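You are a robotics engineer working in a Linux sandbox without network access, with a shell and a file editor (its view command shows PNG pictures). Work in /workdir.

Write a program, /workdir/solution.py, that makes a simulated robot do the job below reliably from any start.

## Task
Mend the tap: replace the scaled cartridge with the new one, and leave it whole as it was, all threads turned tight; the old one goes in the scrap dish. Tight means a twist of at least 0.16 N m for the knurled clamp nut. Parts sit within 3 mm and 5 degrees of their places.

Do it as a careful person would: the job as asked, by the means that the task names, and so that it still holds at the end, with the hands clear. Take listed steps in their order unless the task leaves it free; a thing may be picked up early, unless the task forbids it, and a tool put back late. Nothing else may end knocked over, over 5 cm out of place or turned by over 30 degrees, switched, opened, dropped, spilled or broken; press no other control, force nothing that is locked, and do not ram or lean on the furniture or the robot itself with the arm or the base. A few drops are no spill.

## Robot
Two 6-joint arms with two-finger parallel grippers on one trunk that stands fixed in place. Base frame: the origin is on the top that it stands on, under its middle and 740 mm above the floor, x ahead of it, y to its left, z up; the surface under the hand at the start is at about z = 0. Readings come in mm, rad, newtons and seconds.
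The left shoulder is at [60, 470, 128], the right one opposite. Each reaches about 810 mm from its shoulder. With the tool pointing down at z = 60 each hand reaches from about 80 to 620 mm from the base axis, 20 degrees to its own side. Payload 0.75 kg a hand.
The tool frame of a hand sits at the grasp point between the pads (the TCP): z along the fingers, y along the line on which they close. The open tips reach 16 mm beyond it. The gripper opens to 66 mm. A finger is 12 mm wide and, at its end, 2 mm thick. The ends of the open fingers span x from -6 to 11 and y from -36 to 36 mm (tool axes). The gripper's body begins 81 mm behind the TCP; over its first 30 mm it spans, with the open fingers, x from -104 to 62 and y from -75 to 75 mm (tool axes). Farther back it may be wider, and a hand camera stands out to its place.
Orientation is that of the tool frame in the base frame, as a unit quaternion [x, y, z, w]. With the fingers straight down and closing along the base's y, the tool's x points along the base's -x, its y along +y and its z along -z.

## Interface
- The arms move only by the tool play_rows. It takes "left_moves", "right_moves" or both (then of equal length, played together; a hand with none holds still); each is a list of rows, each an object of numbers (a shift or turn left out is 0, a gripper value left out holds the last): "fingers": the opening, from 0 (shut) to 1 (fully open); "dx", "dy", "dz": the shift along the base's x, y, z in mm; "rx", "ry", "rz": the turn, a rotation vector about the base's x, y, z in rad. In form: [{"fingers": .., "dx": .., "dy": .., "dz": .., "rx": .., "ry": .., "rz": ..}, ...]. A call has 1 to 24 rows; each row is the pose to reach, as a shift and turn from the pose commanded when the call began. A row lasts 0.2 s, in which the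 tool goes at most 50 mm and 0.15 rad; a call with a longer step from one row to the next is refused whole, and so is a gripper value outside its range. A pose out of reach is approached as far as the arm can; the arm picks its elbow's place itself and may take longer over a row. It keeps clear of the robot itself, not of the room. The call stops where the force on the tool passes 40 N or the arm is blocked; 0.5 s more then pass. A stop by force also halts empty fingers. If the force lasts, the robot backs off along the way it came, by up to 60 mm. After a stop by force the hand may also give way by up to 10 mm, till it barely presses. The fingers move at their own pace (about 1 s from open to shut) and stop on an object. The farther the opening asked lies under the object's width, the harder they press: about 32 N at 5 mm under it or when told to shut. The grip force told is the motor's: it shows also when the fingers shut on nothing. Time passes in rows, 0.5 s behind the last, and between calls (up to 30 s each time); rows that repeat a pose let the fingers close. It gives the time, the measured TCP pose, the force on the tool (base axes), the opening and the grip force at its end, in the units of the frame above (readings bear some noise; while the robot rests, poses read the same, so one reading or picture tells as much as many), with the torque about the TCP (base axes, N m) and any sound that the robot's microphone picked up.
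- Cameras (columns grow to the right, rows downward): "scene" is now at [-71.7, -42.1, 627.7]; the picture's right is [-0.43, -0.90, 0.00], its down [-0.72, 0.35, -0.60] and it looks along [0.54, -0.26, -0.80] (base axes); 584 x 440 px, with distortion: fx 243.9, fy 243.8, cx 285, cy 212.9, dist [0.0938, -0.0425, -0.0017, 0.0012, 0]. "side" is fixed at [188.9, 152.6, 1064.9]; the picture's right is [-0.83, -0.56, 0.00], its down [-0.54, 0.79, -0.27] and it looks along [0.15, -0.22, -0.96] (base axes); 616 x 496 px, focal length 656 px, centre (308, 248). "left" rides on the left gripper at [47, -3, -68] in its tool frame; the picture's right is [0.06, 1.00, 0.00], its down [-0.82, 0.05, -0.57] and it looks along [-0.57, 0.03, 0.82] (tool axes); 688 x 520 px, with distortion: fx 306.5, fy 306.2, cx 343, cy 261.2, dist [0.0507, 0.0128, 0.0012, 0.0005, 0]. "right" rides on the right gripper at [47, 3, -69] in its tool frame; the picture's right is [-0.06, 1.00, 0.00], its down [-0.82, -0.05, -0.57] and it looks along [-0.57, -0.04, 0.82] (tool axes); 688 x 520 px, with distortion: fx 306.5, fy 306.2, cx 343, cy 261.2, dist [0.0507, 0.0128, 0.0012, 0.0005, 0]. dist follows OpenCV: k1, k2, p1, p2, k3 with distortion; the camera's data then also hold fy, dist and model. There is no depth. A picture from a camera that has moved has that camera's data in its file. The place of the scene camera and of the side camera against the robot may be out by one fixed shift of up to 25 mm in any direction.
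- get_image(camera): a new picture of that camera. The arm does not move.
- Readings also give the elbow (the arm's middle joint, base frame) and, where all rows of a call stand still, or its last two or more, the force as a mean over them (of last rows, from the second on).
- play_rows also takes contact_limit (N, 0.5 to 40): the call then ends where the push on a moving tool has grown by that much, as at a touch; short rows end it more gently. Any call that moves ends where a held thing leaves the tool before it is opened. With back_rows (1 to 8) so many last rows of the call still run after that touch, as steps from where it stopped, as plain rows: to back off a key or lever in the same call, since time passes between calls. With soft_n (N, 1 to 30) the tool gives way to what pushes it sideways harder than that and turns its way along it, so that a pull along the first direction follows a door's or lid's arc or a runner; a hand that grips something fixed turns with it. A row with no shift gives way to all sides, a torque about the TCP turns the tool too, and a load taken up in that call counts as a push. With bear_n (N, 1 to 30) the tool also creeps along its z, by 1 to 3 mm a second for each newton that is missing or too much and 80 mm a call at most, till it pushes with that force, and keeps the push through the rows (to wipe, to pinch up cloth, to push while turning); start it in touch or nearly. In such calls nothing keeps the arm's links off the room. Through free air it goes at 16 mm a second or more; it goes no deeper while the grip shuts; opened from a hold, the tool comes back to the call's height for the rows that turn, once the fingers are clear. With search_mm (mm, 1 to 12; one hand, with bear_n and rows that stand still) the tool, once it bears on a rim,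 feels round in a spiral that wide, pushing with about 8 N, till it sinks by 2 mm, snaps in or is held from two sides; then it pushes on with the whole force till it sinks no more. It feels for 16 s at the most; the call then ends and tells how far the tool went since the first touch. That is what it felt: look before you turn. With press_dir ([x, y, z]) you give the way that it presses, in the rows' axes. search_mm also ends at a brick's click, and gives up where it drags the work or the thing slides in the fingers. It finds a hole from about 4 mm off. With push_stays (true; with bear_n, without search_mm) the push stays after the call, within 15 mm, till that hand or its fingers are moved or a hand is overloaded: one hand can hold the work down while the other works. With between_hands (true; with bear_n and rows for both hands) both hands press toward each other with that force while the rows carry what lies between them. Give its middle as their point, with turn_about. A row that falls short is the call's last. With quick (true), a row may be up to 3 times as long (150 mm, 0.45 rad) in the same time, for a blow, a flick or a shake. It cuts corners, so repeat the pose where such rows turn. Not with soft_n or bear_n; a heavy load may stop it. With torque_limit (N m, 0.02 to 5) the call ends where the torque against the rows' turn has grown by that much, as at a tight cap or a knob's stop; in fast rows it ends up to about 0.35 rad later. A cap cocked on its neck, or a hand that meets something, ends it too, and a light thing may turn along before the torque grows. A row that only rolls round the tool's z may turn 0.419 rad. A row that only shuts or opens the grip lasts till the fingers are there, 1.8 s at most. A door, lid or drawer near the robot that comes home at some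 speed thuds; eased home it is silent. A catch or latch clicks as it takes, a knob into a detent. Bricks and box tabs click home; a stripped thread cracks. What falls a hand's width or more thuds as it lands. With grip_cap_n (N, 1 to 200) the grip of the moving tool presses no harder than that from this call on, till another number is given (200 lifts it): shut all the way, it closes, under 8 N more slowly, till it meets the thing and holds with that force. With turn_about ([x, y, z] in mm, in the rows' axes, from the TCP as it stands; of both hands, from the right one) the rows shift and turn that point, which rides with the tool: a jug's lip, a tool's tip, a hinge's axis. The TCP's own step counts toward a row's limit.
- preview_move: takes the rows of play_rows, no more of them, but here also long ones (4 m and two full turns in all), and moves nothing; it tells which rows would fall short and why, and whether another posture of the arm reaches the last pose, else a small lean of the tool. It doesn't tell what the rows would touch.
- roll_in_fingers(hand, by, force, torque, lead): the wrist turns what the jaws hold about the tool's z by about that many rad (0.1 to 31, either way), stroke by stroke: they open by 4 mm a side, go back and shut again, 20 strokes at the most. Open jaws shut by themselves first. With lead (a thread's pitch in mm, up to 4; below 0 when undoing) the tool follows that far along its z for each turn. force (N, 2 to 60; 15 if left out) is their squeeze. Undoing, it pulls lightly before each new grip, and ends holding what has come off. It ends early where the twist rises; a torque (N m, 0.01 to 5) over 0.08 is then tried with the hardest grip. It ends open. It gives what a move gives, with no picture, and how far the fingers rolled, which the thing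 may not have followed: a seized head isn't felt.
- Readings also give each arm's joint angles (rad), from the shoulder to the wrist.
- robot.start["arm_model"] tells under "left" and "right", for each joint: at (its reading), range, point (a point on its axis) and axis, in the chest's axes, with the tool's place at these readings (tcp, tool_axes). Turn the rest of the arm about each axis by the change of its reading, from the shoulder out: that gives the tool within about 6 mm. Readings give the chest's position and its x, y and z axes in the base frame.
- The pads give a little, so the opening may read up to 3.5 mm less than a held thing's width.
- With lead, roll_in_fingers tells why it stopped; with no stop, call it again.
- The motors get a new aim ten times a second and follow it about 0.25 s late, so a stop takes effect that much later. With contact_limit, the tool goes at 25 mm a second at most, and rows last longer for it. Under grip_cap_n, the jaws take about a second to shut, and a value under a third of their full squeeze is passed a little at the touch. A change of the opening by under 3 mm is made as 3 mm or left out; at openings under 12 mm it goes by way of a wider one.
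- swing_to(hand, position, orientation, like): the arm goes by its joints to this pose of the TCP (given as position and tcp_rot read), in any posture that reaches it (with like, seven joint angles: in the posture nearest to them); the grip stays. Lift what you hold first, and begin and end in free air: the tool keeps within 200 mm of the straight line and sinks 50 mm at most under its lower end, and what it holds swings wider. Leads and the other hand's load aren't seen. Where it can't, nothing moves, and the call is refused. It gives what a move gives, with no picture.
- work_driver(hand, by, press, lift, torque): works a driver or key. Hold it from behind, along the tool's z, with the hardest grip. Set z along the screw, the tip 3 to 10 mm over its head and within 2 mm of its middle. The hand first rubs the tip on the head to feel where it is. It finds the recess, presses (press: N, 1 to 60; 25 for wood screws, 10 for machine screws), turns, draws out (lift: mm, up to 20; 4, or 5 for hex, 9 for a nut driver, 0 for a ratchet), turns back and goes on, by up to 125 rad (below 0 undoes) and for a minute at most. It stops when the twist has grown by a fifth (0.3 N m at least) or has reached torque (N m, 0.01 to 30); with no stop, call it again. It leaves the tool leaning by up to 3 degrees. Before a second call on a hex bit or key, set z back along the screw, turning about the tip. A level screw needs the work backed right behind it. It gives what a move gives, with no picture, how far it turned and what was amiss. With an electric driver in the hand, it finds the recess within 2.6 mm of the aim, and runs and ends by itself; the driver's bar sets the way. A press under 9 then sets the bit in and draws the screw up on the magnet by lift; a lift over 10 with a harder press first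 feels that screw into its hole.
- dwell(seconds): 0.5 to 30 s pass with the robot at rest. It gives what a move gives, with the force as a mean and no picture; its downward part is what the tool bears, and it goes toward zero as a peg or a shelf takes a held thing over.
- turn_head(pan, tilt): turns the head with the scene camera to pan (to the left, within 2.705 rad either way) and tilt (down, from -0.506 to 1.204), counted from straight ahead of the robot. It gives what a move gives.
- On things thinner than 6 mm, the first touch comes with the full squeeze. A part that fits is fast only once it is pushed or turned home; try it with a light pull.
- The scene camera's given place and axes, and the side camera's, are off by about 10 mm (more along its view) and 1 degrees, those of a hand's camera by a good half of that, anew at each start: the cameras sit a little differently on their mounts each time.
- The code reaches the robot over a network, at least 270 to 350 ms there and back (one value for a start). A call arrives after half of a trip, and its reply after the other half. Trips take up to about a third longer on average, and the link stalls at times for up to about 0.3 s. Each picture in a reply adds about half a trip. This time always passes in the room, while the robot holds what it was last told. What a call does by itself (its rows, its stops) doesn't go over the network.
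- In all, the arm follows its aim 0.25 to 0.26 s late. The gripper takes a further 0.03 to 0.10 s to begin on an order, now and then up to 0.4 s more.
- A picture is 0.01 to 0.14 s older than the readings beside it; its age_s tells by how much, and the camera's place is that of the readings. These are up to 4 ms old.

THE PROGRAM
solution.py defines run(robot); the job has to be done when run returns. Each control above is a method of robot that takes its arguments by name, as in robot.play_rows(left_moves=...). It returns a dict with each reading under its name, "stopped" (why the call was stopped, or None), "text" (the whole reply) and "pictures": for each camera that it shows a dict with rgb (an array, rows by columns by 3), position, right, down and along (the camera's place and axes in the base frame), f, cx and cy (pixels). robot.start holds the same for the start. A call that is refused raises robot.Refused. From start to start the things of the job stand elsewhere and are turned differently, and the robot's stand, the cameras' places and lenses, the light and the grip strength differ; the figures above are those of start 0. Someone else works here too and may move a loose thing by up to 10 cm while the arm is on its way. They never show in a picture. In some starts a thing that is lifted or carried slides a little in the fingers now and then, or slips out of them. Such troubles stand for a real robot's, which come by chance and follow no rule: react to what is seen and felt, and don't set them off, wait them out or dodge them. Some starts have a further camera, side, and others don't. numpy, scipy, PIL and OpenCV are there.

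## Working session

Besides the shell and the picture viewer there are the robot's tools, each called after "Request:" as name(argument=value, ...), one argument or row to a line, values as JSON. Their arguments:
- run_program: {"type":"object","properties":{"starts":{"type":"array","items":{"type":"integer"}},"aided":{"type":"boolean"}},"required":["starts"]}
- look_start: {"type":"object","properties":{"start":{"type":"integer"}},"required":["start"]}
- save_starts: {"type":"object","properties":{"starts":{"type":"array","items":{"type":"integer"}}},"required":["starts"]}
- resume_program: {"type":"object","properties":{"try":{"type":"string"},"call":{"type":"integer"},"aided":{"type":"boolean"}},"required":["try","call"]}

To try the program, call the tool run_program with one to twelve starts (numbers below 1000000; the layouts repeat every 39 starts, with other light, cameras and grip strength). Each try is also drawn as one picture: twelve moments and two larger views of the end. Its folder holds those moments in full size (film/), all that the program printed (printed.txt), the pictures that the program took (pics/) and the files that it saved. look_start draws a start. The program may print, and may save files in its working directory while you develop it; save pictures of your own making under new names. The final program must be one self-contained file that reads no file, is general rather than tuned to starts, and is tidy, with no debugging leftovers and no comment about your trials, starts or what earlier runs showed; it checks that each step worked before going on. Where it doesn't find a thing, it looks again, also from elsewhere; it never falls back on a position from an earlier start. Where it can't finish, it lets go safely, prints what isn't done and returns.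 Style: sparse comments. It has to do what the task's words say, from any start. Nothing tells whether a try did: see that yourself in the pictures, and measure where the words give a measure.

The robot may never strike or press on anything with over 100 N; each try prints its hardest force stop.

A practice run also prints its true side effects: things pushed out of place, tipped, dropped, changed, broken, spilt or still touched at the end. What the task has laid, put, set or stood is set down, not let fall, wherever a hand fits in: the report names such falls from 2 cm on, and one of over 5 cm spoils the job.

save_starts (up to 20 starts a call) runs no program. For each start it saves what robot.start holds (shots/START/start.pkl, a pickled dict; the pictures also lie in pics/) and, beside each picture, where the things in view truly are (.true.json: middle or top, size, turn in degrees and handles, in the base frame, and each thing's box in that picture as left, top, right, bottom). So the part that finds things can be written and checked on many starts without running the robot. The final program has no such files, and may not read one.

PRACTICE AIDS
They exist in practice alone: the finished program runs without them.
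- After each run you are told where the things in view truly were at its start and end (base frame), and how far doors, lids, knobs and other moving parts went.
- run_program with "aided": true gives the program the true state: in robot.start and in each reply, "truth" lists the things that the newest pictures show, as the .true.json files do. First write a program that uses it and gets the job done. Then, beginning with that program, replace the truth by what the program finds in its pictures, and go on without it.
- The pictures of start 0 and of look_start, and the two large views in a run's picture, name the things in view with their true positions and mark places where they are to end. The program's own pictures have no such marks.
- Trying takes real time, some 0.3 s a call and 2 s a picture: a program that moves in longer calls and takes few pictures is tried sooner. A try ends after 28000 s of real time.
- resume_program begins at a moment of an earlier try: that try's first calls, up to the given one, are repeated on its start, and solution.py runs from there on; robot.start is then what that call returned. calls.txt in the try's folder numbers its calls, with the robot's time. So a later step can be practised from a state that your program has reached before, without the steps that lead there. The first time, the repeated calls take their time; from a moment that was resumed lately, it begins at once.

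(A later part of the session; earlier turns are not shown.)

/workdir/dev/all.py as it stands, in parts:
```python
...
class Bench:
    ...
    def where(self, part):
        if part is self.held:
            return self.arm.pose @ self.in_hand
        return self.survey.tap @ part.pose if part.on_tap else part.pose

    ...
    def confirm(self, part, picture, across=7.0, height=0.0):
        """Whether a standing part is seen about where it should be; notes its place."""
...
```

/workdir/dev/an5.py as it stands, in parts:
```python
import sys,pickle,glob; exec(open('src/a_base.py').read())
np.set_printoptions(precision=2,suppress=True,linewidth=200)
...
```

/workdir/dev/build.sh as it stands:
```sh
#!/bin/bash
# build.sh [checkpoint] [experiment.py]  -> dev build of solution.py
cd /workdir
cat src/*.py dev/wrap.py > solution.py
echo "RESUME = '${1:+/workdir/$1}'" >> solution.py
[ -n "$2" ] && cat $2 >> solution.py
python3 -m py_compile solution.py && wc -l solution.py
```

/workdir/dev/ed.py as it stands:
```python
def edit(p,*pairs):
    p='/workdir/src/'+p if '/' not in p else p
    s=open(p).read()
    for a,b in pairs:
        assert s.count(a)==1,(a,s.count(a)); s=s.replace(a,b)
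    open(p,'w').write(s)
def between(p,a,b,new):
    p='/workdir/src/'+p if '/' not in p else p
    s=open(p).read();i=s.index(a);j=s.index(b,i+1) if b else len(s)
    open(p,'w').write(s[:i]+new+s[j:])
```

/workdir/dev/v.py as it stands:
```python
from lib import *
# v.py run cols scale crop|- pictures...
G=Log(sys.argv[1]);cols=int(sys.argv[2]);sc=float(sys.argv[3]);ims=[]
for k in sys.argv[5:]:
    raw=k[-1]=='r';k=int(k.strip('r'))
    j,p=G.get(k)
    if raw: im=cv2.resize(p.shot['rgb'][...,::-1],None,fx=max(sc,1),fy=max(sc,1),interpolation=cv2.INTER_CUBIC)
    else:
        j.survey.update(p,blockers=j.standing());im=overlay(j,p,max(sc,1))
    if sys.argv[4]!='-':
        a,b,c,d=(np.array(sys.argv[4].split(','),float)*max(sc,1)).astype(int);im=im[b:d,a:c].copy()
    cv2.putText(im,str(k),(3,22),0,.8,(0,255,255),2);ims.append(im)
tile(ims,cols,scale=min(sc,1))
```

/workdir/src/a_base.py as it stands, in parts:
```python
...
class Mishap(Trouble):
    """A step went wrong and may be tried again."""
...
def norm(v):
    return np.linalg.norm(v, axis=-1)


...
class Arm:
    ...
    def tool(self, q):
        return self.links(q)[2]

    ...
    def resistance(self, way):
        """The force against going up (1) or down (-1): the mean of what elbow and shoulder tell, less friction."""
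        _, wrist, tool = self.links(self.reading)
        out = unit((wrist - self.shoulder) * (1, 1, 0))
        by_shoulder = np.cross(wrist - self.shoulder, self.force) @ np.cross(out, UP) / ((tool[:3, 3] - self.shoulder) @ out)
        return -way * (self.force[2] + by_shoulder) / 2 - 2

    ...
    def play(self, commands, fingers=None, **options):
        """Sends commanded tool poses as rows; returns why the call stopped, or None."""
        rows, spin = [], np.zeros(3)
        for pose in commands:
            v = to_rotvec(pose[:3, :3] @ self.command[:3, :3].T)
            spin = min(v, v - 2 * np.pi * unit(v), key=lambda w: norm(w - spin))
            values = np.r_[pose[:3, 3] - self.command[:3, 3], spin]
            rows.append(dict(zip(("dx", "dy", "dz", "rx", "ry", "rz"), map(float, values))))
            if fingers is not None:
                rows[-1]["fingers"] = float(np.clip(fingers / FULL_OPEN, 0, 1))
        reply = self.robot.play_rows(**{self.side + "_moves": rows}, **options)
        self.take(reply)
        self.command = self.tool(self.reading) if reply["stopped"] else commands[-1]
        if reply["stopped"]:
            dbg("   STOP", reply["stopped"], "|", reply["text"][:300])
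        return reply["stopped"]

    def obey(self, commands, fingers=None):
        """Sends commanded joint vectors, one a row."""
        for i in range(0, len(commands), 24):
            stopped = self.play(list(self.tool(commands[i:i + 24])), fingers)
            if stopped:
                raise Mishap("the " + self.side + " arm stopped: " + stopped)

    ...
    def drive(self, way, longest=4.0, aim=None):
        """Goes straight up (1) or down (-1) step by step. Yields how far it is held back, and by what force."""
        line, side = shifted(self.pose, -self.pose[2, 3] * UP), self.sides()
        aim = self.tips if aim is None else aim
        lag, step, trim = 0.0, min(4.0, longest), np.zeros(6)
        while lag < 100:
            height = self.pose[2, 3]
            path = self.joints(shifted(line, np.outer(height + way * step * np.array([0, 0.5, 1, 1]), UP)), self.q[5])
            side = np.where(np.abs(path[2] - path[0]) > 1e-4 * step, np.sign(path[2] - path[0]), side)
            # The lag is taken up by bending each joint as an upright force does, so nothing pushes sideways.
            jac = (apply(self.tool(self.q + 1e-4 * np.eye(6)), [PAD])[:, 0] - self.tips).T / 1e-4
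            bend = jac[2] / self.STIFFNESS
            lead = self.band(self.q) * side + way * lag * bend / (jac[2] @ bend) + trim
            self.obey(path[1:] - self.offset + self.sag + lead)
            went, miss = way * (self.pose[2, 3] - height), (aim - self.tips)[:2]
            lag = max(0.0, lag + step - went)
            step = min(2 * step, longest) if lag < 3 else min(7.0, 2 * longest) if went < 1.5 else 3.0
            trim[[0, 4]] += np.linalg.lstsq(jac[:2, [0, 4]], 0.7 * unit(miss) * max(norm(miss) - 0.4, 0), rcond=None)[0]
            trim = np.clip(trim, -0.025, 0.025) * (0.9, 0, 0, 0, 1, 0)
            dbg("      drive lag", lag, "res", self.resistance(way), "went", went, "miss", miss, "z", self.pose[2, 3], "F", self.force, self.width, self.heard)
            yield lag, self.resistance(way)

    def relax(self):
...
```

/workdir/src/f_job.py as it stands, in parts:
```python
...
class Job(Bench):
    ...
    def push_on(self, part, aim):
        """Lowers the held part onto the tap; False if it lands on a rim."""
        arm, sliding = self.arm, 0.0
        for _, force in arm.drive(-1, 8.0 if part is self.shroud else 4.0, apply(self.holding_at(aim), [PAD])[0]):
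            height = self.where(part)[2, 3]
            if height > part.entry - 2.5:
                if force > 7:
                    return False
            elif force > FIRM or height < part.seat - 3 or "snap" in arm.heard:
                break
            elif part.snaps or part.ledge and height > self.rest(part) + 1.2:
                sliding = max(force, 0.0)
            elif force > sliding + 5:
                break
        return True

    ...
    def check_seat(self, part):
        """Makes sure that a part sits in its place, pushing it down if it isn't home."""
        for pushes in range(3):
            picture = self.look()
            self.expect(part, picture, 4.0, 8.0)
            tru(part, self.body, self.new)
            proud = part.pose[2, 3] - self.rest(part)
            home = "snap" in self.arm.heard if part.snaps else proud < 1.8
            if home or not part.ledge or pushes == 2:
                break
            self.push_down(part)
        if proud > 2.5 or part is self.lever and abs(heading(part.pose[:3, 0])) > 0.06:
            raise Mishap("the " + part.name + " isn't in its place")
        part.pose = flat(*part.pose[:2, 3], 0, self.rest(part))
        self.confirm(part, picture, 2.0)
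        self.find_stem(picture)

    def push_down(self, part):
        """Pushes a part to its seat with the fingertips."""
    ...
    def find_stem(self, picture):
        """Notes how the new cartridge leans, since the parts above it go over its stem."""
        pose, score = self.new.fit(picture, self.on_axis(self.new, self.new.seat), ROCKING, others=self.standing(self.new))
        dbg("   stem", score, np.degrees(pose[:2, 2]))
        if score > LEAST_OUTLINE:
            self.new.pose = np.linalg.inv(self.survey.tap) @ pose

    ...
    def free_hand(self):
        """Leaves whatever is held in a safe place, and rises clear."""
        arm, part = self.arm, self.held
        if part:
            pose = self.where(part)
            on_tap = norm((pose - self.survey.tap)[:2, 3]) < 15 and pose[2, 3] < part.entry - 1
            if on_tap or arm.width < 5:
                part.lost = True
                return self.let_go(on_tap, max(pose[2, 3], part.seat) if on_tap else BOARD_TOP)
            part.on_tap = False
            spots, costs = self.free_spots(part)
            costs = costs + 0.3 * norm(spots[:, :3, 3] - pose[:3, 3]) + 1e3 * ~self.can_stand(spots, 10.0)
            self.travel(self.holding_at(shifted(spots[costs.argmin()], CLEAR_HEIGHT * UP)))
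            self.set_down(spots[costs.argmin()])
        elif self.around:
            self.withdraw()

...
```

```bash
cd /workdir/dev && python3 - <<'EOF'
from ed import *
edit('a_base.py',('''            self.obey(path[1:] - self.offset + self.sag + lead)
            went, miss = way * (self.pose[2, 3] - height), (aim - self.tips)[:2]
            lag = max(0.0, lag + step - went)
            step = min(2 * step, longest) if lag < 3 else min(7.0, 2 * longest) if went < 1.5 else 3.0
''','''            stopped = self.play(list(self.tool(path[1:] - self.offset + self.sag + lead)))
            if stopped and "force" not in stopped:
                raise Mishap("the " + self.side + " arm stopped: " + stopped)
            went, miss = way * (self.pose[2, 3] - height), (aim - self.tips)[:2]
            lag, force = (np.inf, np.inf) if stopped else (max(0.0, lag + step - went), self.resistance(way))
            step = min(2 * step, longest) if lag < 3 else min(7.0, 2 * longest) if went < 1.5 and force < 14 else 3.5
'''),('''            yield lag, self.resistance(way)
''','''            yield lag, force
'''),('''reply["stopped"], "|", reply["text"][:300])''','''reply["stopped"], self.width, self.pose[:3, 3])'''))
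edit('f_job.py',('''            elif force > sliding + 5:
''','''            elif force > min(sliding + 5, 18):
'''),('''        self.confirm(part, picture, 2.0)
        self.find_stem(picture)
''','''        self.confirm(part, picture, 2.0)
        if part not in (self.nut, self.lever):
            self.find_stem(picture)
'''),('''            pose = self.where(part)
            on_tap = norm((pose - self.survey.tap)[:2, 3]) < 15 and pose[2, 3] < part.entry - 1
            if on_tap or arm.width < 5:
''','''            arm.play([arm.command] * 5)
            pose = self.where(part)
            on_tap = norm((pose - self.survey.tap)[:2, 3]) < 15 and pose[2, 3] < part.entry - 1
            if on_tap or arm.width < 2 * part.radius - 8:
'''))
EOF
cd .. && dev/build.sh; python3 - <<'EOF'
# untried start numbers for hard layouts
for l in (28,5,25,0,20,23,33,34,3,8,10): print(l,[l+39*k for k in (1,2,3)])
EOF
```

```text
1616 solution.py
28 [67, 106, 145]
5 [44, 83, 122]
25 [64, 103, 142]
0 [39, 78, 117]
20 [59, 98, 137]
23 [62, 101, 140]
33 [72, 111, 150]
34 [73, 112, 151]
3 [42, 81, 120]
8 [47, 86, 125]
10 [49, 88, 127]
```

Request:
run_program(
  starts=[67,39,42],
)

```text
start 67: the program ran to its end; ended at 951 s after 525 calls; force stops 0; side effects: none; picture: runs/023_start67/film.png
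truly, at the start (base frame, mm): mixer tap body middle [408.0, 56.0, 62.0], turned -113.0 degrees; new cartridge middle [413.0, -173.0, 45.0], turned -108.0 degrees; chrome shroud middle [395.0, 26.0, 129.0], turned -113.0 degrees; tap lever middle [409.0, 59.0, 179.0], turned -113.0 degrees; scrap dish top [283.0, -217.0, 12.0], turned -90.0 degrees; green work board middle [361.0, 33.0, 4.0], turned -90.0 degrees; scrap dish middle [283.0, -217.0, 19.0], turned -90.0 degrees; leaflet middle [640.0, 63.0, 133.0], turned -90.0 degrees
truly, at the end (base frame, mm): mixer tap body middle [403.0, 56.0, 62.0], turned -115.0 degrees; new cartridge middle [390.0, 27.0, 135.0], turned -110.0 degrees; chrome shroud middle [390.0, 27.0, 129.0], turned -116.0 degrees; tap lever middle [405.0, 59.0, 179.0], turned -115.0 degrees; scaled cartridge middle [284.0, -217.0, 49.0], turned -113.0 degrees; scrap dish top [283.0, -217.0, 12.0], turned -90.0 degrees; blue pyjama top middle [360.0, 542.0, 36.0], its own corners (two of the hem, then the upper outer ends) [[355.0, 621.0, 5.0], [364.0, 549.0, 5.0], [261.0, 492.0, 5.0], [436.0, 596.0, 5.0]], the middle of its top edge [338.0, 458.0, 9.0], 20% lying open; peg tray middle [340.0, -460.0, 15.0], turned -90.0 degrees; washing tub middle [350.0, 545.0, 42.0], turned 180.0 degrees; peg middle [225.0, -450.0, 8.0], turned -100.0 degrees; scrap dish middle [283.0, -217.0, 19.0], turned -90.0 degrees
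0.11] width 46.1
 506 p102    look 17 17 [398.04  29.08] 65.06 [-0.08  0.26 -0.1  -0.23 -0.39 -0.19]
 506 p102    measure lever outline 0.62 colour 1.0 [-0.03 -0.01 -0.04] tilt [-0.24  0.39] spin 0.04 at [398.63  29.37 182.53]
 506 p102    measure lever outline 0.62 colour 1.0 [ 0.01 -0.14 -0.08] tilt [-0.27  0.6 ] spin 0.01 at [398.64  29.23 182.45]
 506 p102    measure lever outline 0.62 colour 1.0 [ 0.02 -0.12 -0.08] tilt [-0.26  0.55] spin 0.03 at [398.65  29.25 182.46]
 506 p102    in hand [ 3.05  0.01 21.89] [-7.66 -0.11] width 46.1
 506 p102       settle 0 [-1.06  1.16 -0.53] [ 0.39  0.23 -0.11]
 506 p102       settle 0 [-1.06  1.16 -6.53] [ 0.39  0.23 -0.11]
 507 p102       settle 1 [-0.87  0.26 -2.07] [-0.03 -0.01  0.45]
 508 p102       settle 2 [ 0.15 -0.48  1.99] [-0.15 -0.49 -0.01]
 509 p102       drive lag 0.09 res -2.74 went 3.91 miss [-0.52  0.2 ] z 192.2 F [ 17.3 -19.8   5.7] 46.1 
 510 p102       drive lag 0.83 res -2.89 went 3.26 miss [-0.44 -0.15] z 188.94 F [ 13.3 -15.2   4. ] 46.1 
 511 p102       drive lag 0.85 res -2.17 went 3.98 miss [-0.62  0.37] z 184.96 F [ 16.6 -20.4   6.1] 46.1 
 512 p102       drive lag 2.92 res -1.69 went 1.92 miss [-0.69  0.17] z 183.04 F [ 16.4 -19.8   6.4] 46.1 
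 513 p102       drive lag 7.51 res -8.63 went -0.59 miss [-0.43  0.07] z 183.62 F [-5.4  6.9 -8.8] 46.1 
 514 p102       drive lag 15.21 res -0.15 went -0.7 miss [-0.31  0.17] z 184.33 F [ 6.6 -9.4  4.6] 46.1 
 515 p102       drive lag 21.17 res 2.43 went 1.04 miss [-0.34  0.2 ] z 183.28 F [ 4.8 -5.9  6.3] 46.1 
 516 p102       drive lag 28.02 res 9.93 went 0.15 miss [-0.39  0.15] z 183.13 F [ 11.5 -14.5  16.5] 46.1 
 517 p102       drive lag 35.0 res 12.0 went 0.01 miss [-0.24 -0.09] z 183.12 F [  7.2 -10.5  17.2] 46.1 
 518 p102       drive lag 41.86 res 18.24 went 0.14 miss [-0.25  0.02] z 182.97 F [ 11.1 -14.1  24.8] 46.1 
 519 p102       drive lag 44.69 res 14.86 went 0.67 miss [-0.01 -0.54] z 182.31 F [-0.7 -2.3 17.4] 46.1 
 520 p102       drive lag 47.48 res 16.63 went 0.72 miss [-0.38  0.06] z 181.59 F [-3.3  1.  18.2] 46.1 snap
 524 p103    look 17 17 [397.63  29.69] 65.07 [-0.06  0.07 -0.33 -0.25 -0.65 -0.23]
 524 p103    measure lever outline 0.58 colour 1.0 [ 0.4  -0.95  0.1 ] tilt [0. 0.] spin 0.05 at [398.    30.16 160.1 ]
 524 p103    measure lever outline 0.58 colour 1.0 [-0.06 -0.06  0.  ] tilt [0. 0.] spin -0.15 at [397.93  30.1  160.  ]
 524 p103 == 13 take the hands away t 944 real 1569
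real 1574 cpu 45 calls 525 pics 103 t 950

start 39: the program ran to its end; ended at 543 s after 288 calls; force stops 0; side effects: mixer cartridge is still touched; picture: runs/023_start39/film.png
truly, at the start (base frame, mm): mixer tap body middle [327.0, -35.0, 62.0], turned -96.0 degrees; new cartridge middle [447.0, 86.0, 45.0], turned 37.0 degrees; chrome shroud middle [324.0, -67.0, 129.0], turned -96.0 degrees; tap lever middle [328.0, -32.0, 179.0], turned -96.0 degrees; scrap dish top [285.0, -200.0, 12.0], turned -90.0 degrees; scrap dish middle [285.0, -200.0, 19.0], turned -90.0 degrees; blue pyjama top middle [360.0, 542.0, 36.0], its own corners (two of the hem, then the upper outer ends) [[355.0, 621.0, 5.0], [364.0, 549.0, 5.0], [261.0, 492.0, 5.0], [436.0, 596.0, 5.0]], the middle of its top edge [338.0, 458.0, 9.0], 20% lying open; washing tub middle [350.0, 545.0, 42.0], turned 180.0 degrees; green work board middle [365.0, 50.0, 4.0], turned -90.0 degrees; peg middle [225.0, -450.0, 8.0], turned -100.0 degrees; peg tray middle [340.0, -460.0, 15.0], turned -90.0 degrees
truly, at the end (base frame, mm): mixer tap body middle [327.0, -35.0, 62.0], turned -96.0 degrees; new cartridge middle [323.0, -66.0, 136.0], turned 36.0 degrees; thrust collar middle [304.0, 121.0, 12.0], turned -81.0 degrees; heat limiter ring middle [405.0, -174.0, 12.0], turned -97.0 degrees; knurled clamp nut middle [239.0, 65.0, 29.0], turned 109.0 degrees; chrome shroud middle [474.0, -46.0, 39.0], turned -97.0 degrees; tap lever middle [469.0, -169.0, 27.0], turned -96.0 degrees; scaled cartridge middle [284.0, -201.0, 49.0], turned -96.0 degrees; scrap dish top [285.0, -200.0, 12.0], turned -90.0 degrees; green work board middle [365.0, 50.0, 4.0], turned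 -90.0 degrees; scrap dish middle [285.0, -200.0, 19.0], turned -90.0 degrees; peg tray middle [340.0, -460.0, 15.0], turned -90.0 degrees; peg middle [225.0, -450.0, 8.0], turned -100.0 degrees; leaflet middle [639.0, 82.0, 133.0], turned -90.0 degrees
      drive lag 2.3 res -3.89 went 2.5 miss [-0.   0.4] z 155.92 F [  6.  -15.8   1.1] 28.4 
 263 p57        drive lag 4.83 res -1.46 went 1.47 miss [0.06 0.24] z 154.45 F [  8.3 -19.9   4.5] 28.4 
 264 p57        drive lag 11.83 res 2.86 went -0.01 miss [0.04 0.19] z 154.45 F [  7.4 -15.6   8.3] 28.4 
 265 p57        drive lag 18.71 res -0.01 went 0.13 miss [-0.04 -0.04] z 154.33 F [0.5 1.5 1.9] 28.4 
 266 p57        drive lag 25.65 res 1.91 went 0.06 miss [ 0.07 -0.56] z 154.27 F [1.1 0.2 4.2] 28.4 
 267 p57        drive lag 32.2 res 5.9 went 0.45 miss [-0.34 -1.  ] z 153.82 F [ 3.7 -6.8  9.8] 28.4 
 268 p57        drive lag 39.0 res 11.35 went 0.2 miss [-0.34 -1.17] z 153.62 F [  8.1 -16.4  17.5] 28.4 
 269 p57        drive lag 43.54 res 12.83 went 2.46 miss [ 0.04 -1.53] z 151.16 F [  9.5 -16.8  19.2] 28.4 
 270 p57        drive lag 44.8 res 10.78 went 2.24 miss [ 0.39 -1.9 ] z 148.92 F [ 4.4 -5.1 14.7] 28.4 
 271 p57        drive lag 48.2 res 15.34 went 0.09 miss [ 0.39 -1.91] z 148.82 F [  6.3 -10.8  20.6] 28.4 
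 272 p57        drive lag 49.57 res 17.13 went 2.14 miss [ 0.4  -2.04] z 146.69 F [  7.7 -12.2  22.8] 28.4 
 273 p57        drive lag 52.46 res 16.12 went 0.6 miss [ 0.43 -1.87] z 146.08 F [ 2.  -1.5 19.6] 28.4 
 274 p57        drive lag 54.36 res 17.14 went 1.6 miss [ 0.18 -1.89] z 144.48 F [ 4.  -7.  21.7] 28.4 
 275 p57        drive lag 53.78 res 13.31 went 4.08 miss [ 0.27 -1.73] z 140.4 F [-0.6  7.  15.1] 28.4 
 276 p57        drive lag 57.27 res 17.3 went 0.01 miss [ 0.25 -1.74] z 140.39 F [ 4.  -1.  20.9] 28.4 
 277 p57        drive lag 60.68 res 24.07 went 0.1 miss [ 0.24 -1.73] z 140.3 F [  7.7 -12.8  30.2] 28.4 
Trying again: row 1 steps farther than a row can; nothing moved
Trying again: row 1 steps farther than a row can; nothing moved
Trying again: row 1 steps farther than a row can; nothing moved
Trying again: row 1 steps farther than a row can; nothing moved
Trying again: row 1 steps farther than a row can; nothing moved
Trying again: row 1 steps farther than a row can; nothing moved
Trying again: row 1 steps farther than a row can; nothing moved
Trying again: row 1 steps farther than a row can; nothing moved
Trying again: row 1 steps farther than a row can; nothing moved
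Trying again: row 1 steps farther than a row can; nothing moved
Stopped: it failed too often
Not done: fit the new cartridge; fit the thrust collar; fit the clamp nut; fit the limiter ring; fit the shroud; fit the lever
real 945 cpu 29 calls 277 pics 57 t 538

start 42: the program ran to its end; ended at 3693 s after 2478 calls; force stops 0; side effects: none; picture: runs/023_start42/film.png
truly, at the start (base frame, mm): mixer tap body middle [385.0, 88.0, 62.0], turned -62.0 degrees; new cartridge middle [336.0, -75.0, 45.0], turned -24.0 degrees; chrome shroud middle [400.0, 59.0, 129.0], turned -62.0 degrees; tap lever middle [383.0, 91.0, 179.0], turned -62.0 degrees; scrap dish top [240.0, -179.0, 12.0], turned -94.0 degrees; scrap dish middle [240.0, -179.0, 19.0], turned -94.0 degrees; green work board middle [337.0, 65.0, 4.0], turned -94.0 degrees; leaflet middle [635.0, 50.0, 133.0], turned -90.0 degrees
truly, at the end (base frame, mm): mixer tap body middle [384.0, 88.0, 62.0], turned -62.0 degrees; new cartridge middle [399.0, 60.0, 135.0], turned -24.0 degrees; chrome shroud middle [399.0, 59.0, 129.0], turned -63.0 degrees; tap lever middle [235.0, 29.0, 27.0], turned -63.0 degrees; scaled cartridge middle [243.0, -177.0, 49.0], turned -62.0 degrees; scrap dish top [240.0, -178.0, 12.0], turned -94.0 degrees; blue pyjama top middle [360.0, 542.0, 36.0], its own corners (two of the hem, then the upper outer ends) [[355.0, 621.0, 5.0], [364.0, 549.0, 5.0], [261.0, 492.0, 5.0], [436.0, 596.0, 5.0]], the middle of its top edge [338.0, 458.0, 9.0], 20% lying open; washing tub middle [350.0, 545.0, 42.0], turned 180.0 degrees; peg tray middle [340.0, -460.0, 15.0], turned -90.0 degrees; peg middle [225.0, -450.0, 8.0], turned -100.0 degrees; scrap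 dish middle [240.0, -178.0, 19.0], turned -94.0 degrees
 [392.12  62.52 186.35]
2453 p294    measure lever outline 0.67 colour 1.0 [-0.03  0.07  0.06] tilt [-1.01  1.26] spin 0.05 at [392.1   62.6  186.41]
2453 p294    measure lever outline 0.67 colour 1.0 [0. 0. 0.] tilt [-1.03  1.44] spin -0.05 at [392.12  62.52 186.35]
2453 p294    in hand [ 2.43  0.08 20.96] [ 1.58 -0.37] width 47.3
2453 p294       settle 0 [  3.11  -1.63 -10.35] [1.44 1.03 0.12]
2454 p294       settle 1 [ 0.8  -0.2  -4.65] [-0.04  0.17 -0.  ]
2455 p294       settle 2 [0.02 0.87 2.11] [-0.01  0.19  0.03]
2456 p294       settle 3 [0.32 0.59 2.06] [ 0.08 -0.08  0.01]
2457 p294       settle 4 [ 0.87 -1.63  1.17] [-0.4  -0.25 -0.09]
2458 p294       settle 5 [-0.42 -0.2   0.69] [ 0.08  0.15 -0.09]
2459 p294       drive lag 0.36 res -0.35 went 3.64 miss [-1.18  1.  ] z 192.56 F [ 17.  -21.3   8.3] 47.3 
2460 p294       drive lag 4.37 res 0.26 went -0.01 miss [-0.98  0.84] z 192.57 F [ 16.2 -20.2   8.6] 47.3 
2461 p294       drive lag 11.49 res 4.37 went -0.12 miss [-0.63  0.26] z 192.69 F [ 13.8 -17.8  11.9] 47.3 
2462 p294       drive lag 18.41 res 8.78 went 0.08 miss [ 0.51 -1.23] z 192.61 F [  9.8 -11.7  14.5] 47.3 
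2465 p295    look 20 20 [402.48  59.88] 117.89 [ 0.03 -0.1   0.    0.26  0.09  0.2 ]
2465 p295    measure lever outline 0.67 colour 1.0 [-0.    0.1   0.21] tilt [-1.03  1.19] spin 0.11 at [395.71  60.84 185.01]
2465 p295    measure lever outline 0.68 colour 1.0 [-0.02  0.13  0.06] tilt [-0.98  0.88] spin 0.05 at [395.69  60.97 185.07]
2465 p295    measure lever outline 0.68 colour 1.0 [-0.02  0.13  0.05] tilt [-0.97  0.76] spin -0.05 at [395.69  60.97 185.06]
2465 p295    in hand [ 2.54  0.09 20.75] [ 1.58 -0.37] width 47.3
Trying again: the lever won't go on
Stopped: it failed too often
Not done: fit the lever
2467 p295       settle 0 [ -0.31   3.03 -80.23] [ 0.34 -0.03 -0.1 ]
2468 p295       settle 1 [ 0.32 -1.24 -1.88] [-0.05  0.11  0.07]
2469 p295       drive lag 0.73 res 0.44 went 2.27 miss [-0.16  0.54] z 31.79 F [ 0.9 -2.6  2.7] 47.3 
2470 p295       drive lag 0.66 res 0.89 went 3.07 miss [-0.37  0.62] z 28.71 F [ 0.9 -2.2  3.1] 47.3 
2471 p295       drive lag 3.33 res 8.48 went 0.33 miss [-0.48  0.58] z 28.38 F [ 3.4 -9.7 11.4] 47.3 
2471 p295    down at [255.3   -4.09   7.7 ]
2475 p296    look 29 29 [403.02  60.34] 117.94 [ 0.   -0.16 -0.31 -0.1  -0.33 -0.09]
2475 p296    measure lever outline 0.55 colour 1.0 [-0.38  0.3   0.  ] tilt [0. 0.] spin -0.42 at [254.92  -3.79   8.  ]
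real 6123 cpu 132 calls 2477 pics 296 t 3693
```

```bash
cd /workdir && grep -v -e settle -e "look " -e measure -e drive runs/023_start42/printed.txt | cut -c1-170 | awk '!/in hand/ || NR<140' | head -150
```

```text
   0 p0   == 0 find the things t 0 real 0
   6 p2      search 73 100 [384.56  93.57] [393.    61.    -1.05]
   8 p3      search 84 100 [382.77  96.56] [393.    79.    -1.04]
  10 p4   facing [3.08 1.66]
  23 p10     search 62 100 [400.92  62.73] [408.    79.     8.38]
  25 p11     search 76 100 [401.04  62.63] [390.    79.     8.38]
  38 p17  calib [-1.67  0.   -0.41  3.63  0.46 -0.26] [ 3.08 -6.36 -2.78] [ 0.   -0.21  0.17  0.19 -1.37  1.77] [3.84 1.48 6.08]
  38 p17    find dish (np.float32(0.6390292), array([ 243.  , -179.  ,    1.47])) (np.float64(1.0), np.float64(1.0))
  38 p17    find new cartridge 0.67 [340.1  -75.16]
  38 p17  == 1 take off the lever t 89 real 125
  38 p17   plan lever park left [-50.04   4.  ] [228.59  42.86   8.  ]
  45 p19     grip 46.9 32.9
  52 p20     in hand [ 4.25  0.21 20.33] [-4.04 -0.04] width 46.9
  54 p21     in hand [ 4.19  0.11 20.39] [-4.04 -0.04] width 46.9
  58 p21     down at [228.33  43.13   8.53]
  62 p22  == 2 take off the shroud t 136 real 204
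  62 p22   plan shroud park left [-49.94   8.  ] [451.86 254.54   8.  ]
  68 p24     grip 50.3 32.8
  73 p25     in hand [ 7.77  0.12 48.09] [-8.24  0.15] width 50.3
  75 p26     in hand [ 7.77  0.08 48.09] [-8.24  0.15] width 50.0
  79 p26     down at [451.47 255.24   8.58]
  83 p27  == 3 take off the limiter ring t 173 real 267
  83 p27   plan limiter ring park left [-50.11   4.  ] [268.62 205.59   8.  ]
  90 p29     grip 28.9 23.1
  95 p30     in hand [ 3.72  0.09 20.92] [-4.42 -0.15] width 28.9
  97 p31     in hand [ 3.95  0.14 20.41] [-4.42 -0.15] width 28.9
 101 p31     down at [268.51 205.82   7.5 ]
 105 p32  == 4 take off the clamp nut t 210 real 331
 117 p35     grip 44.9 32.9 [0.26 0.16 0.07]
 118 p35     stroke [-0.34 -0.2  -0.07] [-7.   9.1 -3.3] 44.9 [402.77  61.23 138.92]
 127 p36     grip 44.2 33.5 [ 0.39 -0.24  0.06]
 128 p36     stroke [-0.38 -0.35 -0.09] [-4.   6.3  0.1] 43.9 [402.62  62.51 138.57]
 136 p37     grip 44.9 33.0 [-0.39 -0.1  -0.03]
 137 p37     stroke [-0.04 -0.35 -0.1 ] [ 1.8 -3.2  3.1] 44.5 [402.81  61.41 136.37]
 143 p38     grip 44.9 32.8 [-0.1  -0.36  0.  ]
 144 p38     stroke [ 0.17  0.07 -0.03] [ 13.1 -14.2   5.7] 44.9 [402.94  61.15 137.41]
 151 p38   plan clamp nut park left [-50.03   4.  ] [333.99 291.57   8.  ]
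 159 p40     grip 44.5 32.8
 164 p41     in hand [ 4.94  0.08 30.76] [-4.97  0.29] width 44.5
 166 p42     in hand [ 4.94  0.08 30.76] [-4.97  0.29] width 44.5
 170 p42     down at [332.88 292.35   8.5 ]
 174 p43  == 5 take off the thrust collar t 334 real 539
 174 p43   plan thrust collar park left [-50.13   4.  ] [229.21 298.15   8.  ]
 183 p45     grip 27.5 22.7
 190 p46     in hand [ 4.33  0.06 20.69] [-4.36 -0.22] width 27.5
 192 p47     in hand [ 4.23  0.04 20.79] [-4.36 -0.22] width 27.5
 197 p47     down at [229.28 298.42   6.96]
 201 p48  == 6 put the old cartridge in the scrap dish t 379 real 619
 201 p48   plan old cartridge park left [-5.1  0. ] [207.97 -46.35   8.  ]
Trying again: row 1 steps farther than a row can; nothing moved
 205 p49  == 6 put the old cartridge in the scrap dish t 389 real 631
 205 p49   plan old cartridge park left [-95.09   0.  ] [207.98 -46.36   8.  ]
 207 p50     search 33 76 [401.6  60.3] [393.    73.     8.38]
Trying again: the old cartridge has been moved
 208 p50  == 6 put the old cartridge in the scrap dish t 395 real 647
 208 p50   plan old cartridge park left [-50.09   0.  ] [207.98 -46.36   8.  ]
Trying again: the old cartridge has been moved
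 211 p51  == 6 put the old cartridge in the scrap dish t 400 real 655
 211 p51   plan old cartridge park left [-50.09   4.  ] [207.98 -46.37   8.  ]
 218 p53     grip 28.2 32.7
 232 p54     in hand [ 6.86  0.47 41.54] [-10.21  -0.72] width 28.2
 234 p55     in hand [ 6.57  0.53 41.71] [-10.21  -0.72] width 28.2
Trying again: the place for the old cartridge is taken
 241 p55     down at [207.46 -32.16   7.13]
 246 p56  == 6 put the old cartridge in the scrap dish t 453 real 749
 246 p56   plan old cartridge scrap right [71.58  0.  ] [ 243. -179.   12.]
 255 p58     grip 28.6 32.6
 257 p59     in hand [ 2.13 -0.63 42.88] [-0.06 -0.23] width 28.6
 259 p60     in hand [ 1.55 -0.58 41.92] [ 1.45 -0.23] width 28.6
 259 p60    find dish (np.float32(0.37384206), array([ 246.  , -179.  ,    1.47])) (np.float64(0.7181981205940247), np.float64(1.0))
 264 p60     down at [ 248.17 -177.94   11.95]
 268 p61  == 7 fit the new cartridge t 498 real 812
 268 p61   plan new cartridge fit_on left [-62.8  16. ] [403.57  59.82  98.  ]
 278 p63     grip 28.2 33.3
 280 p64     in hand [ 9.16  0.18 42.17] [-15.61  -0.31] width 28.2
 282 p65     in hand [ 9.6   0.15 41.86] [-15.61  -0.31] width 28.2
 303 p66     stem 0.64 [-0.25  0.49]
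 303 p66  == 8 fit the thrust collar t 560 real 914
 303 p66   plan thrust collar fit_on left [29.6  0. ] [402.49  59.78 134.  ]
 310 p68     grip 27.9 22.8
 312 p69     in hand [ 3.01  0.14 21.9 ] [-0.03 -0.08] width 27.9
 314 p70     in hand [ 3.08  0.14 21.65] [-0.03 -0.08] width 27.9
 317 p71     in hand [ 3.2   0.13 21.42] [-0.03 -0.08] width 27.9
 334 p72     stem 0.7 [-0.83  0.71]
 334 p72  == 9 fit the clamp nut t 611 real 1000
 334 p72   plan clamp nut fit_on left [-33.03   4.  ] [402.49  58.64 104.  ]
 342 p74     grip 44.5 32.7
 344 p75     in hand [ 4.97  0.13 32.28] [-3.98  0.03] width 44.5
 346 p76     in hand [ 4.97  0.12 32.18] [-3.98  0.03] width 44.5
 348 p77     in hand [ 5.04  0.13 32.17] [-3.98  0.03] width 44.5
 373 p81     grip 45.2 16.1 [0.14 0.39 0.04]
 375 p81     turn -0.94 [0.4  0.06 0.07] [  9.7 -11.1   1.2] 45.2 134.97
 376 p81     turn 0.92 [-0.17  0.06  0.08] [0.3 0.1 0.1] 45.2 134.77
 377 p81     turn 2.79 [-0.11  0.06  0.07] [ 1.1 -2.6 -0.4] 45.2 134.48
 383 p82     grip 45.2 15.4 [-0.23 -0.14 -0.03]
 385 p82     turn -0.95 [-0.03  0.2   0.06] [ 3.9 -6.2  2.3] 44.5 139.51
 386 p82     turn 0.92 [0.19 0.22 0.08] [ 4.  -6.9  2.9] 44.5 139.07
 387 p82     turn 2.79 [0.13 0.08 0.11] [ 2.2 -4.5  0.5] 43.9 139.07
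 398 p83     grip 44.9 16.1 [-0.15  0.09 -0.01]
 400 p83     turn -0.94 [0.2  0.26 0.11] [ 11.8 -16.3   4.5] 44.9 138.31
 401 p83     turn 0.93 [-0.18  0.15  0.04] [  9.5 -12.9   2.9] 44.5 138.06
 402 p83     turn 2.79 [0.04 0.25 0.09] [ 11.5 -15.9   5.2] 44.5 137.93
 411 p84     grip 45.6 15.6 [-0.25 -0.17 -0.06]
 413 p84     turn -2.1 [-0.08  0.13  0.04] [ 1.  -1.7  0.5] 45.6 136.87
 414 p84     turn -1.41 [0.06 0.19 0.06] [ 1.1 -3.   0.1] 45.6 136.85
 415 p84     turn -0.72 [0.17 0.01 0.19] [  7.1 -10.5   1.3] 45.2 136.92
 416 p84     turn -0.04 [-0.12  0.    0.4 ] [-0.5 -1.6  1.3] 44.5 136.7
 418 p84     turn -0.02 [-0.12  0.01  0.48] [-4.2  2.9  0.3] 44.2 136.7
 426 p85     stem 0.63 [-0.3   0.96]
 426 p85  == 10 fit the limiter ring t 765 real 1261
 426 p85   plan limiter ring fit_on left [-126.79    0.  ] [402.41  60.03 149.  ]
 433 p87     grip 28.6 22.0
 435 p88     in hand [ 2.44  0.11 20.09] [-0.44  0.05] width 28.6
 437 p89     in hand [ 2.62  0.17 19.74] [-0.44  0.05] width 28.6
 451 p90     stem 0.69 [-0.36  0.82]
 451 p90  == 11 fit the shroud t 808 real 1331
 451 p90   plan shroud fit_on left [-28.81   8.  ] [403.22  59.63  98.  ]
 458 p92     grip 50.3 32.8
 460 p93     in hand [ 7.27  0.12 45.  ] [-7.68 -0.09] width 50.3
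 462 p94     in hand [ 7.16  0.06 45.11] [-7.68 -0.09] width 50.3
 465 p95     in hand [ 7.16  0.08 45.11] [-7.68 -0.09] width 50.3
 485 p96     stem 0.54 [-6.68  1.95]
 485 p96  == 12 fit the lever t 864 real 1420
 485 p96   plan lever fit_on left [-98.51   0.  ] [395.3  61.6 160. ]
 491 p98     grip 46.2 33.6
 493 p99     in hand [ 2.64  0.15 21.82] [-0.   -0.02] width 46.2
 495 p100    in hand [ 2.76  0.07 21.71] [-0.   -0.02] width 46.2
 507 p101    in hand [ 2.76  0.07 21.71] [-0.   -0.02] width 46.2
 517 p102    in hand [ 2.82 -0.03 21.64] [-0.   -0.02] width 46.2
 528 p103    in hand [ 2.88  0.14 21.52] [-0.   -0.02] width 46.2
 539 p104    in hand [ 2.83 -0.04 21.57] [-0.   -0.02] width 46.2
 551 p105    in hand [ 2.83  0.02 21.57] [-0.   -0.02] width 46.2
 565 p106    in hand [ 2.71  0.08 21.65] [-0.   -0.02] width 46.2
 578 p107    in hand [ 2.71  0.12 21.6 ] [-0.   -0.02] width 46.2
 589 p108    in hand [ 2.61  0.1  21.71] [-0.   -0.02] width 46.2
 599 p109    in hand [ 2.65  0.14 21.63] [-0.   -0.02] width 46.2
 613 p110    in hand [ 2.75  0.11 21.46] [-0.   -0.02] width 46.2
 627 p111    in hand [ 2.58  0.09 21.63] [-0.   -0.02] width 46.2
 636 p112    in hand [ 2.69  0.14 21.52] [-0.   -0.02] width 46.2
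Trying again: the lever won't go on
 674 p115    down at [256.17  -2.88   7.93]
 679 p116 == 12 fit the lever t 1142 real 1883
 679 p116  plan lever fit_on left [-97.49   0.  ] [396.11  62.03 160.  ]
 685 p118    grip 46.2 32.4
Trying again: the lever won't go on
 859 p135    down at [255.13  -2.95   8.32]
 864 p136 == 12 fit the lever t 1404 real 2316
 864 p136  plan lever fit_on left [-97.62   0.  ] [395.95  62.1  160.  ]
 870 p138    grip 46.2 32.6
Trying again: the lever won't go on
```

View /workdir/runs/023_start42/film.png

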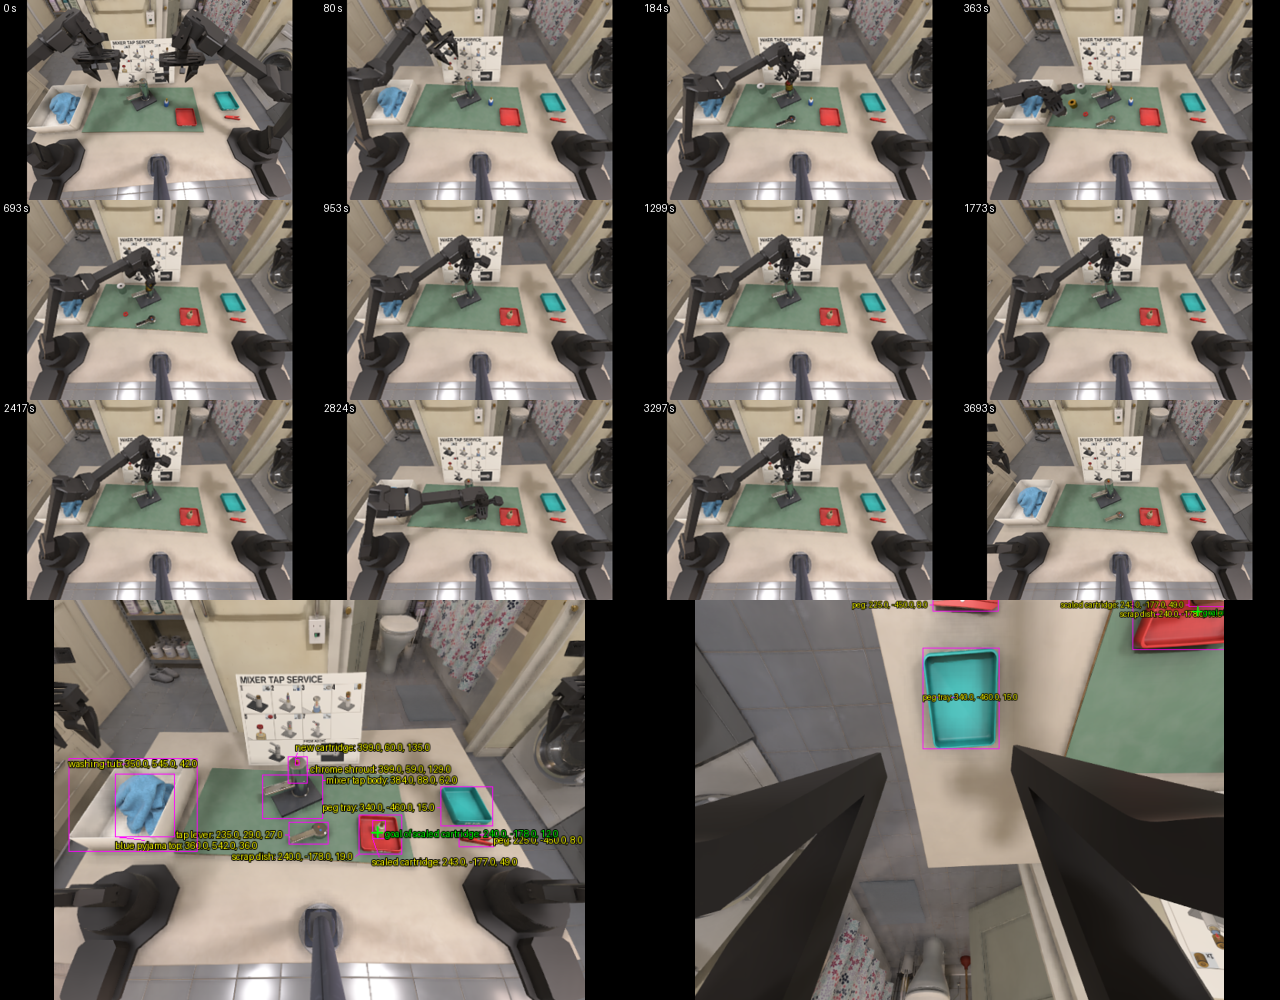

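```bash
cd /workdir && sed -n '/ 201 p48  == 6/,/ 246 p56  == 6/p' runs/023_start42/printed.txt | cut -c1-190 | head -90; cd dev; python3 v.py 023_start42 3 1 - 49 50 51 52 53 96r
```

```text
 201 p48  == 6 put the old cartridge in the scrap dish t 379 real 619
 201 p48   plan old cartridge park left [-5.1  0. ] [207.97 -46.35   8.  ]
 204 p49     look 80 82 [402.81  60.01] 118.23 [-0.27 -0.1  -0.41 -0.4  -0.53 -0.02]
 204 p49     measure old cartridge outline 0.61 colour 0.94 [0. 0. 0.] tilt [ 0.12 -0.42] spin 0.0 at [402.81  60.01  98.  ]
 204 p49        settle 0 [  99.21 -149.64  -80.52] [ 2.66  4.11 43.39]
Trying again: row 1 steps farther than a row can; nothing moved
 205 p49  == 6 put the old cartridge in the scrap dish t 389 real 631
 205 p49   plan old cartridge park left [-95.09   0.  ] [207.98 -46.36   8.  ]
 207 p50     look 26 62 [403.34  59.55] 118.2 [-0.31  0.06 -0.23  0.19 -0.5   0.35]
 207 p50     search 33 76 [401.6  60.3] [393.    73.     8.38]
 207 p50     measure old cartridge outline 0.45 colour 0.64 [0. 0. 0.] tilt [-2.37 10.8 ] spin 0.0 at [402.81  60.01  98.  ]
Trying again: the old cartridge has been moved
 208 p50  == 6 put the old cartridge in the scrap dish t 395 real 647
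 208 p50   plan old cartridge park left [-50.09   0.  ] [207.98 -46.36   8.  ]
 210 p51     look 50 50 [402.97  59.83] 118.15 [ 0.07 -0.13  0.11  0.22  0.28  0.26]
 210 p51     measure old cartridge outline 0.52 colour 1.0 [0. 0. 0.] tilt [ 2.94 -4.19] spin 0.0 at [402.97  59.83  98.  ]
Trying again: the old cartridge has been moved
 211 p51  == 6 put the old cartridge in the scrap dish t 400 real 655
 211 p51   plan old cartridge park left [-50.09   4.  ] [207.98 -46.37   8.  ]
 213 p52     look 49 49 [402.96  60.18] 118.14 [-0.46 -0.27 -0.2  -0.17 -0.1   0.33]
 213 p52     measure old cartridge outline 0.55 colour 0.97 [0. 0. 0.] tilt [ 2.83 -4.28] spin 0.0 at [402.96  60.18  98.  ]
 213 p52        settle 0 [-1.8  -1.7  -0.27] [-0.3   0.12 -0.21]
 213 p52        settle 0 [ -1.8   -1.7  -58.77] [-0.3   0.12 -0.21]
 214 p52        settle 1 [ 1.56  1.85 -4.46] [ 0.02 -0.03 -0.25]
 215 p52        settle 2 [ 0.55  1.14 -1.26] [0.15 0.14 0.13]
 216 p53     look 43 43 [402.83  60.13] 118.14 [ 0.07 -0.14  0.03  0.27  0.12  0.2 ]
 216 p53     measure old cartridge outline 0.45 colour 0.99 [0. 0. 0.] tilt [ 3.78 -5.32] spin 0.0 at [402.83  60.13  98.  ]
 216 p53        settle 0 [ 1.18  0.82 -2.68] [0.15 0.1  0.17]
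 217 p53        settle 1 [-0.49 -0.43 -2.4 ] [0.14 0.11 0.12]
 218 p53     grip 28.2 32.7
 219 p53        drive lag 4.02 res -0.89 went -0.02 miss [-0.09  0.08] z 140.94 F [-9.9 12.7 -4.3] 28.2 poppop
 220 p53        drive lag 10.88 res 5.57 went 0.13 miss [-0.01  0.02] z 141.07 F [-13.2  15.2 -11.6] 28.2 poppop
 221 p53        drive lag 18.02 res 3.61 went -0.14 miss [0.05 0.01] z 140.93 F [-3.6  3.9 -6.7] 28.2 poppop
 222 p53        drive lag 25.01 res 0.69 went 0.01 miss [0.09 0.01] z 140.95 F [  9.1 -11.7   0.2] 28.2 poppop
 223 p53        drive lag 29.79 res 16.35 went 2.22 miss [-0.22 -0.15] z 143.16 F [ -6.9   6.6 -20.4] 28.2 poppop
 224 p53        drive lag 33.29 res 10.72 went 0.0 miss [-0.22 -0.06] z 143.17 F [  7.1  -9.4 -10.5] 28.2 poppop
 225 p53        drive lag 40.3 res 18.16 went -0.01 miss [-0.37  0.1 ] z 143.16 F [  0.7  -1.7 -20. ] 28.2 poppop
 226 p53        drive lag 42.91 res 19.61 went 0.89 miss [-0.37  0.19] z 144.04 F [ -1.9   2.8 -22.5] 28.2 poppop
 227 p53        drive lag 45.98 res 19.07 went 0.43 miss [-0.59  0.4 ] z 144.47 F [  3.7  -5.2 -20. ] 28.2 poppop
 228 p53        drive lag 44.08 res 16.22 went 5.4 miss [-1.06  1.07] z 149.88 F [  3.4  -4.3 -17.3] 28.2 poppop
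 229 p53        drive lag 47.17 res 18.77 went 0.41 miss [-1.2   1.22] z 150.28 F [  7.  -10.  -18.5] 28.2 poppop
 230 p53        drive lag 13.5 res 2.56 went 37.18 miss [-2.53  2.86] z 187.46 F [ 1.4 -1.4 -4.2] 28.2 poppop
 232 p54     look 46 46 [403.03  59.62] 118.17 [-0.06 -0.08  0.03  0.01  0.11  0.06]
 232 p54     measure old cartridge outline 0.54 colour 0.98 [-0.01  0.75  1.05] tilt [ 3.59 -5.12] spin 0.0 at [403.6   60.5  126.61]
 232 p54     measure old cartridge outline 0.54 colour 0.98 [-0.01  0.04  0.  ] tilt [ 3.64 -5.18] spin 0.0 at [403.59  60.53 126.61]
 232 p54     measure old cartridge outline 0.52 colour 0.95 [-2.72  3.27  0.39] tilt [ 7.22 -9.49] spin 0.0 at [400.88  63.77 127.  ]
 232 p54     in hand [ 6.86  0.47 41.54] [-10.21  -0.72] width 28.2
 234 p55     look 41 41 [404.04  60.49] 118.21 [-0.23 -0.15 -0.26 -0.23 -0.24  0.06]
 234 p55     measure old cartridge outline 0.57 colour 0.98 [ 0.25 -0.2  -0.12] tilt [0.05 0.03] spin 0.0 at [207.13 -47.41  89.47]
 234 p55     measure old cartridge outline 0.59 colour 0.98 [ 0.15 -0.17  0.36] tilt [-0.62  0.84] spin 0.0 at [207.28 -47.58  89.83]
 234 p55     measure old cartridge outline 0.59 colour 0.98 [ 0.18 -0.21  0.39] tilt [-0.68  0.9 ] spin 0.0 at [207.31 -47.62  89.86]
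 234 p55     in hand [ 6.57  0.53 41.71] [-10.21  -0.72] width 28.2
Trying again: the place for the old cartridge is taken
 236 p55        settle 0 [ -3.7    0.14 -75.28] [-0.13 -0.05  0.11]
 237 p55        settle 1 [ 1.52  0.64 -6.81] [ 0.15  0.14 -0.14]
 238 p55        settle 2 [ 1.65 -0.04 -0.9 ] [-0.02  0.13 -0.31]
 239 p55        drive lag 0.0 res 1.49 went 3.55 miss [-0.3   0.87] z 51.07 F [ 0.  -2.6  3.9] 28.2 poppop
 240 p55        drive lag 1.38 res 2.52 went 1.62 miss [0.04 0.4 ] z 49.45 F [ 1.4 -1.7  4.9] 28.2 poppop
 241 p55        drive lag 4.27 res 8.54 went 0.11 miss [-0.1   0.68] z 49.34 F [ 0.  -7.1 11.7] 28.2 poppop
 241 p55     down at [207.46 -32.16   7.13]
 245 p56     look 28 28 [404.17  60.69] 118.17 [-0.14 -0.08 -0.04 -0.13 -0.02  0.04]
 245 p56     measure old cartridge outline 0.57 colour 0.99 [-1.45  0.82  0.  ] tilt [0. 0.] spin 0.0 at [206.01 -31.34   8.  ]
 246 p56  == 6 put the old cartridge in the scrap dish t 453 real 749
```

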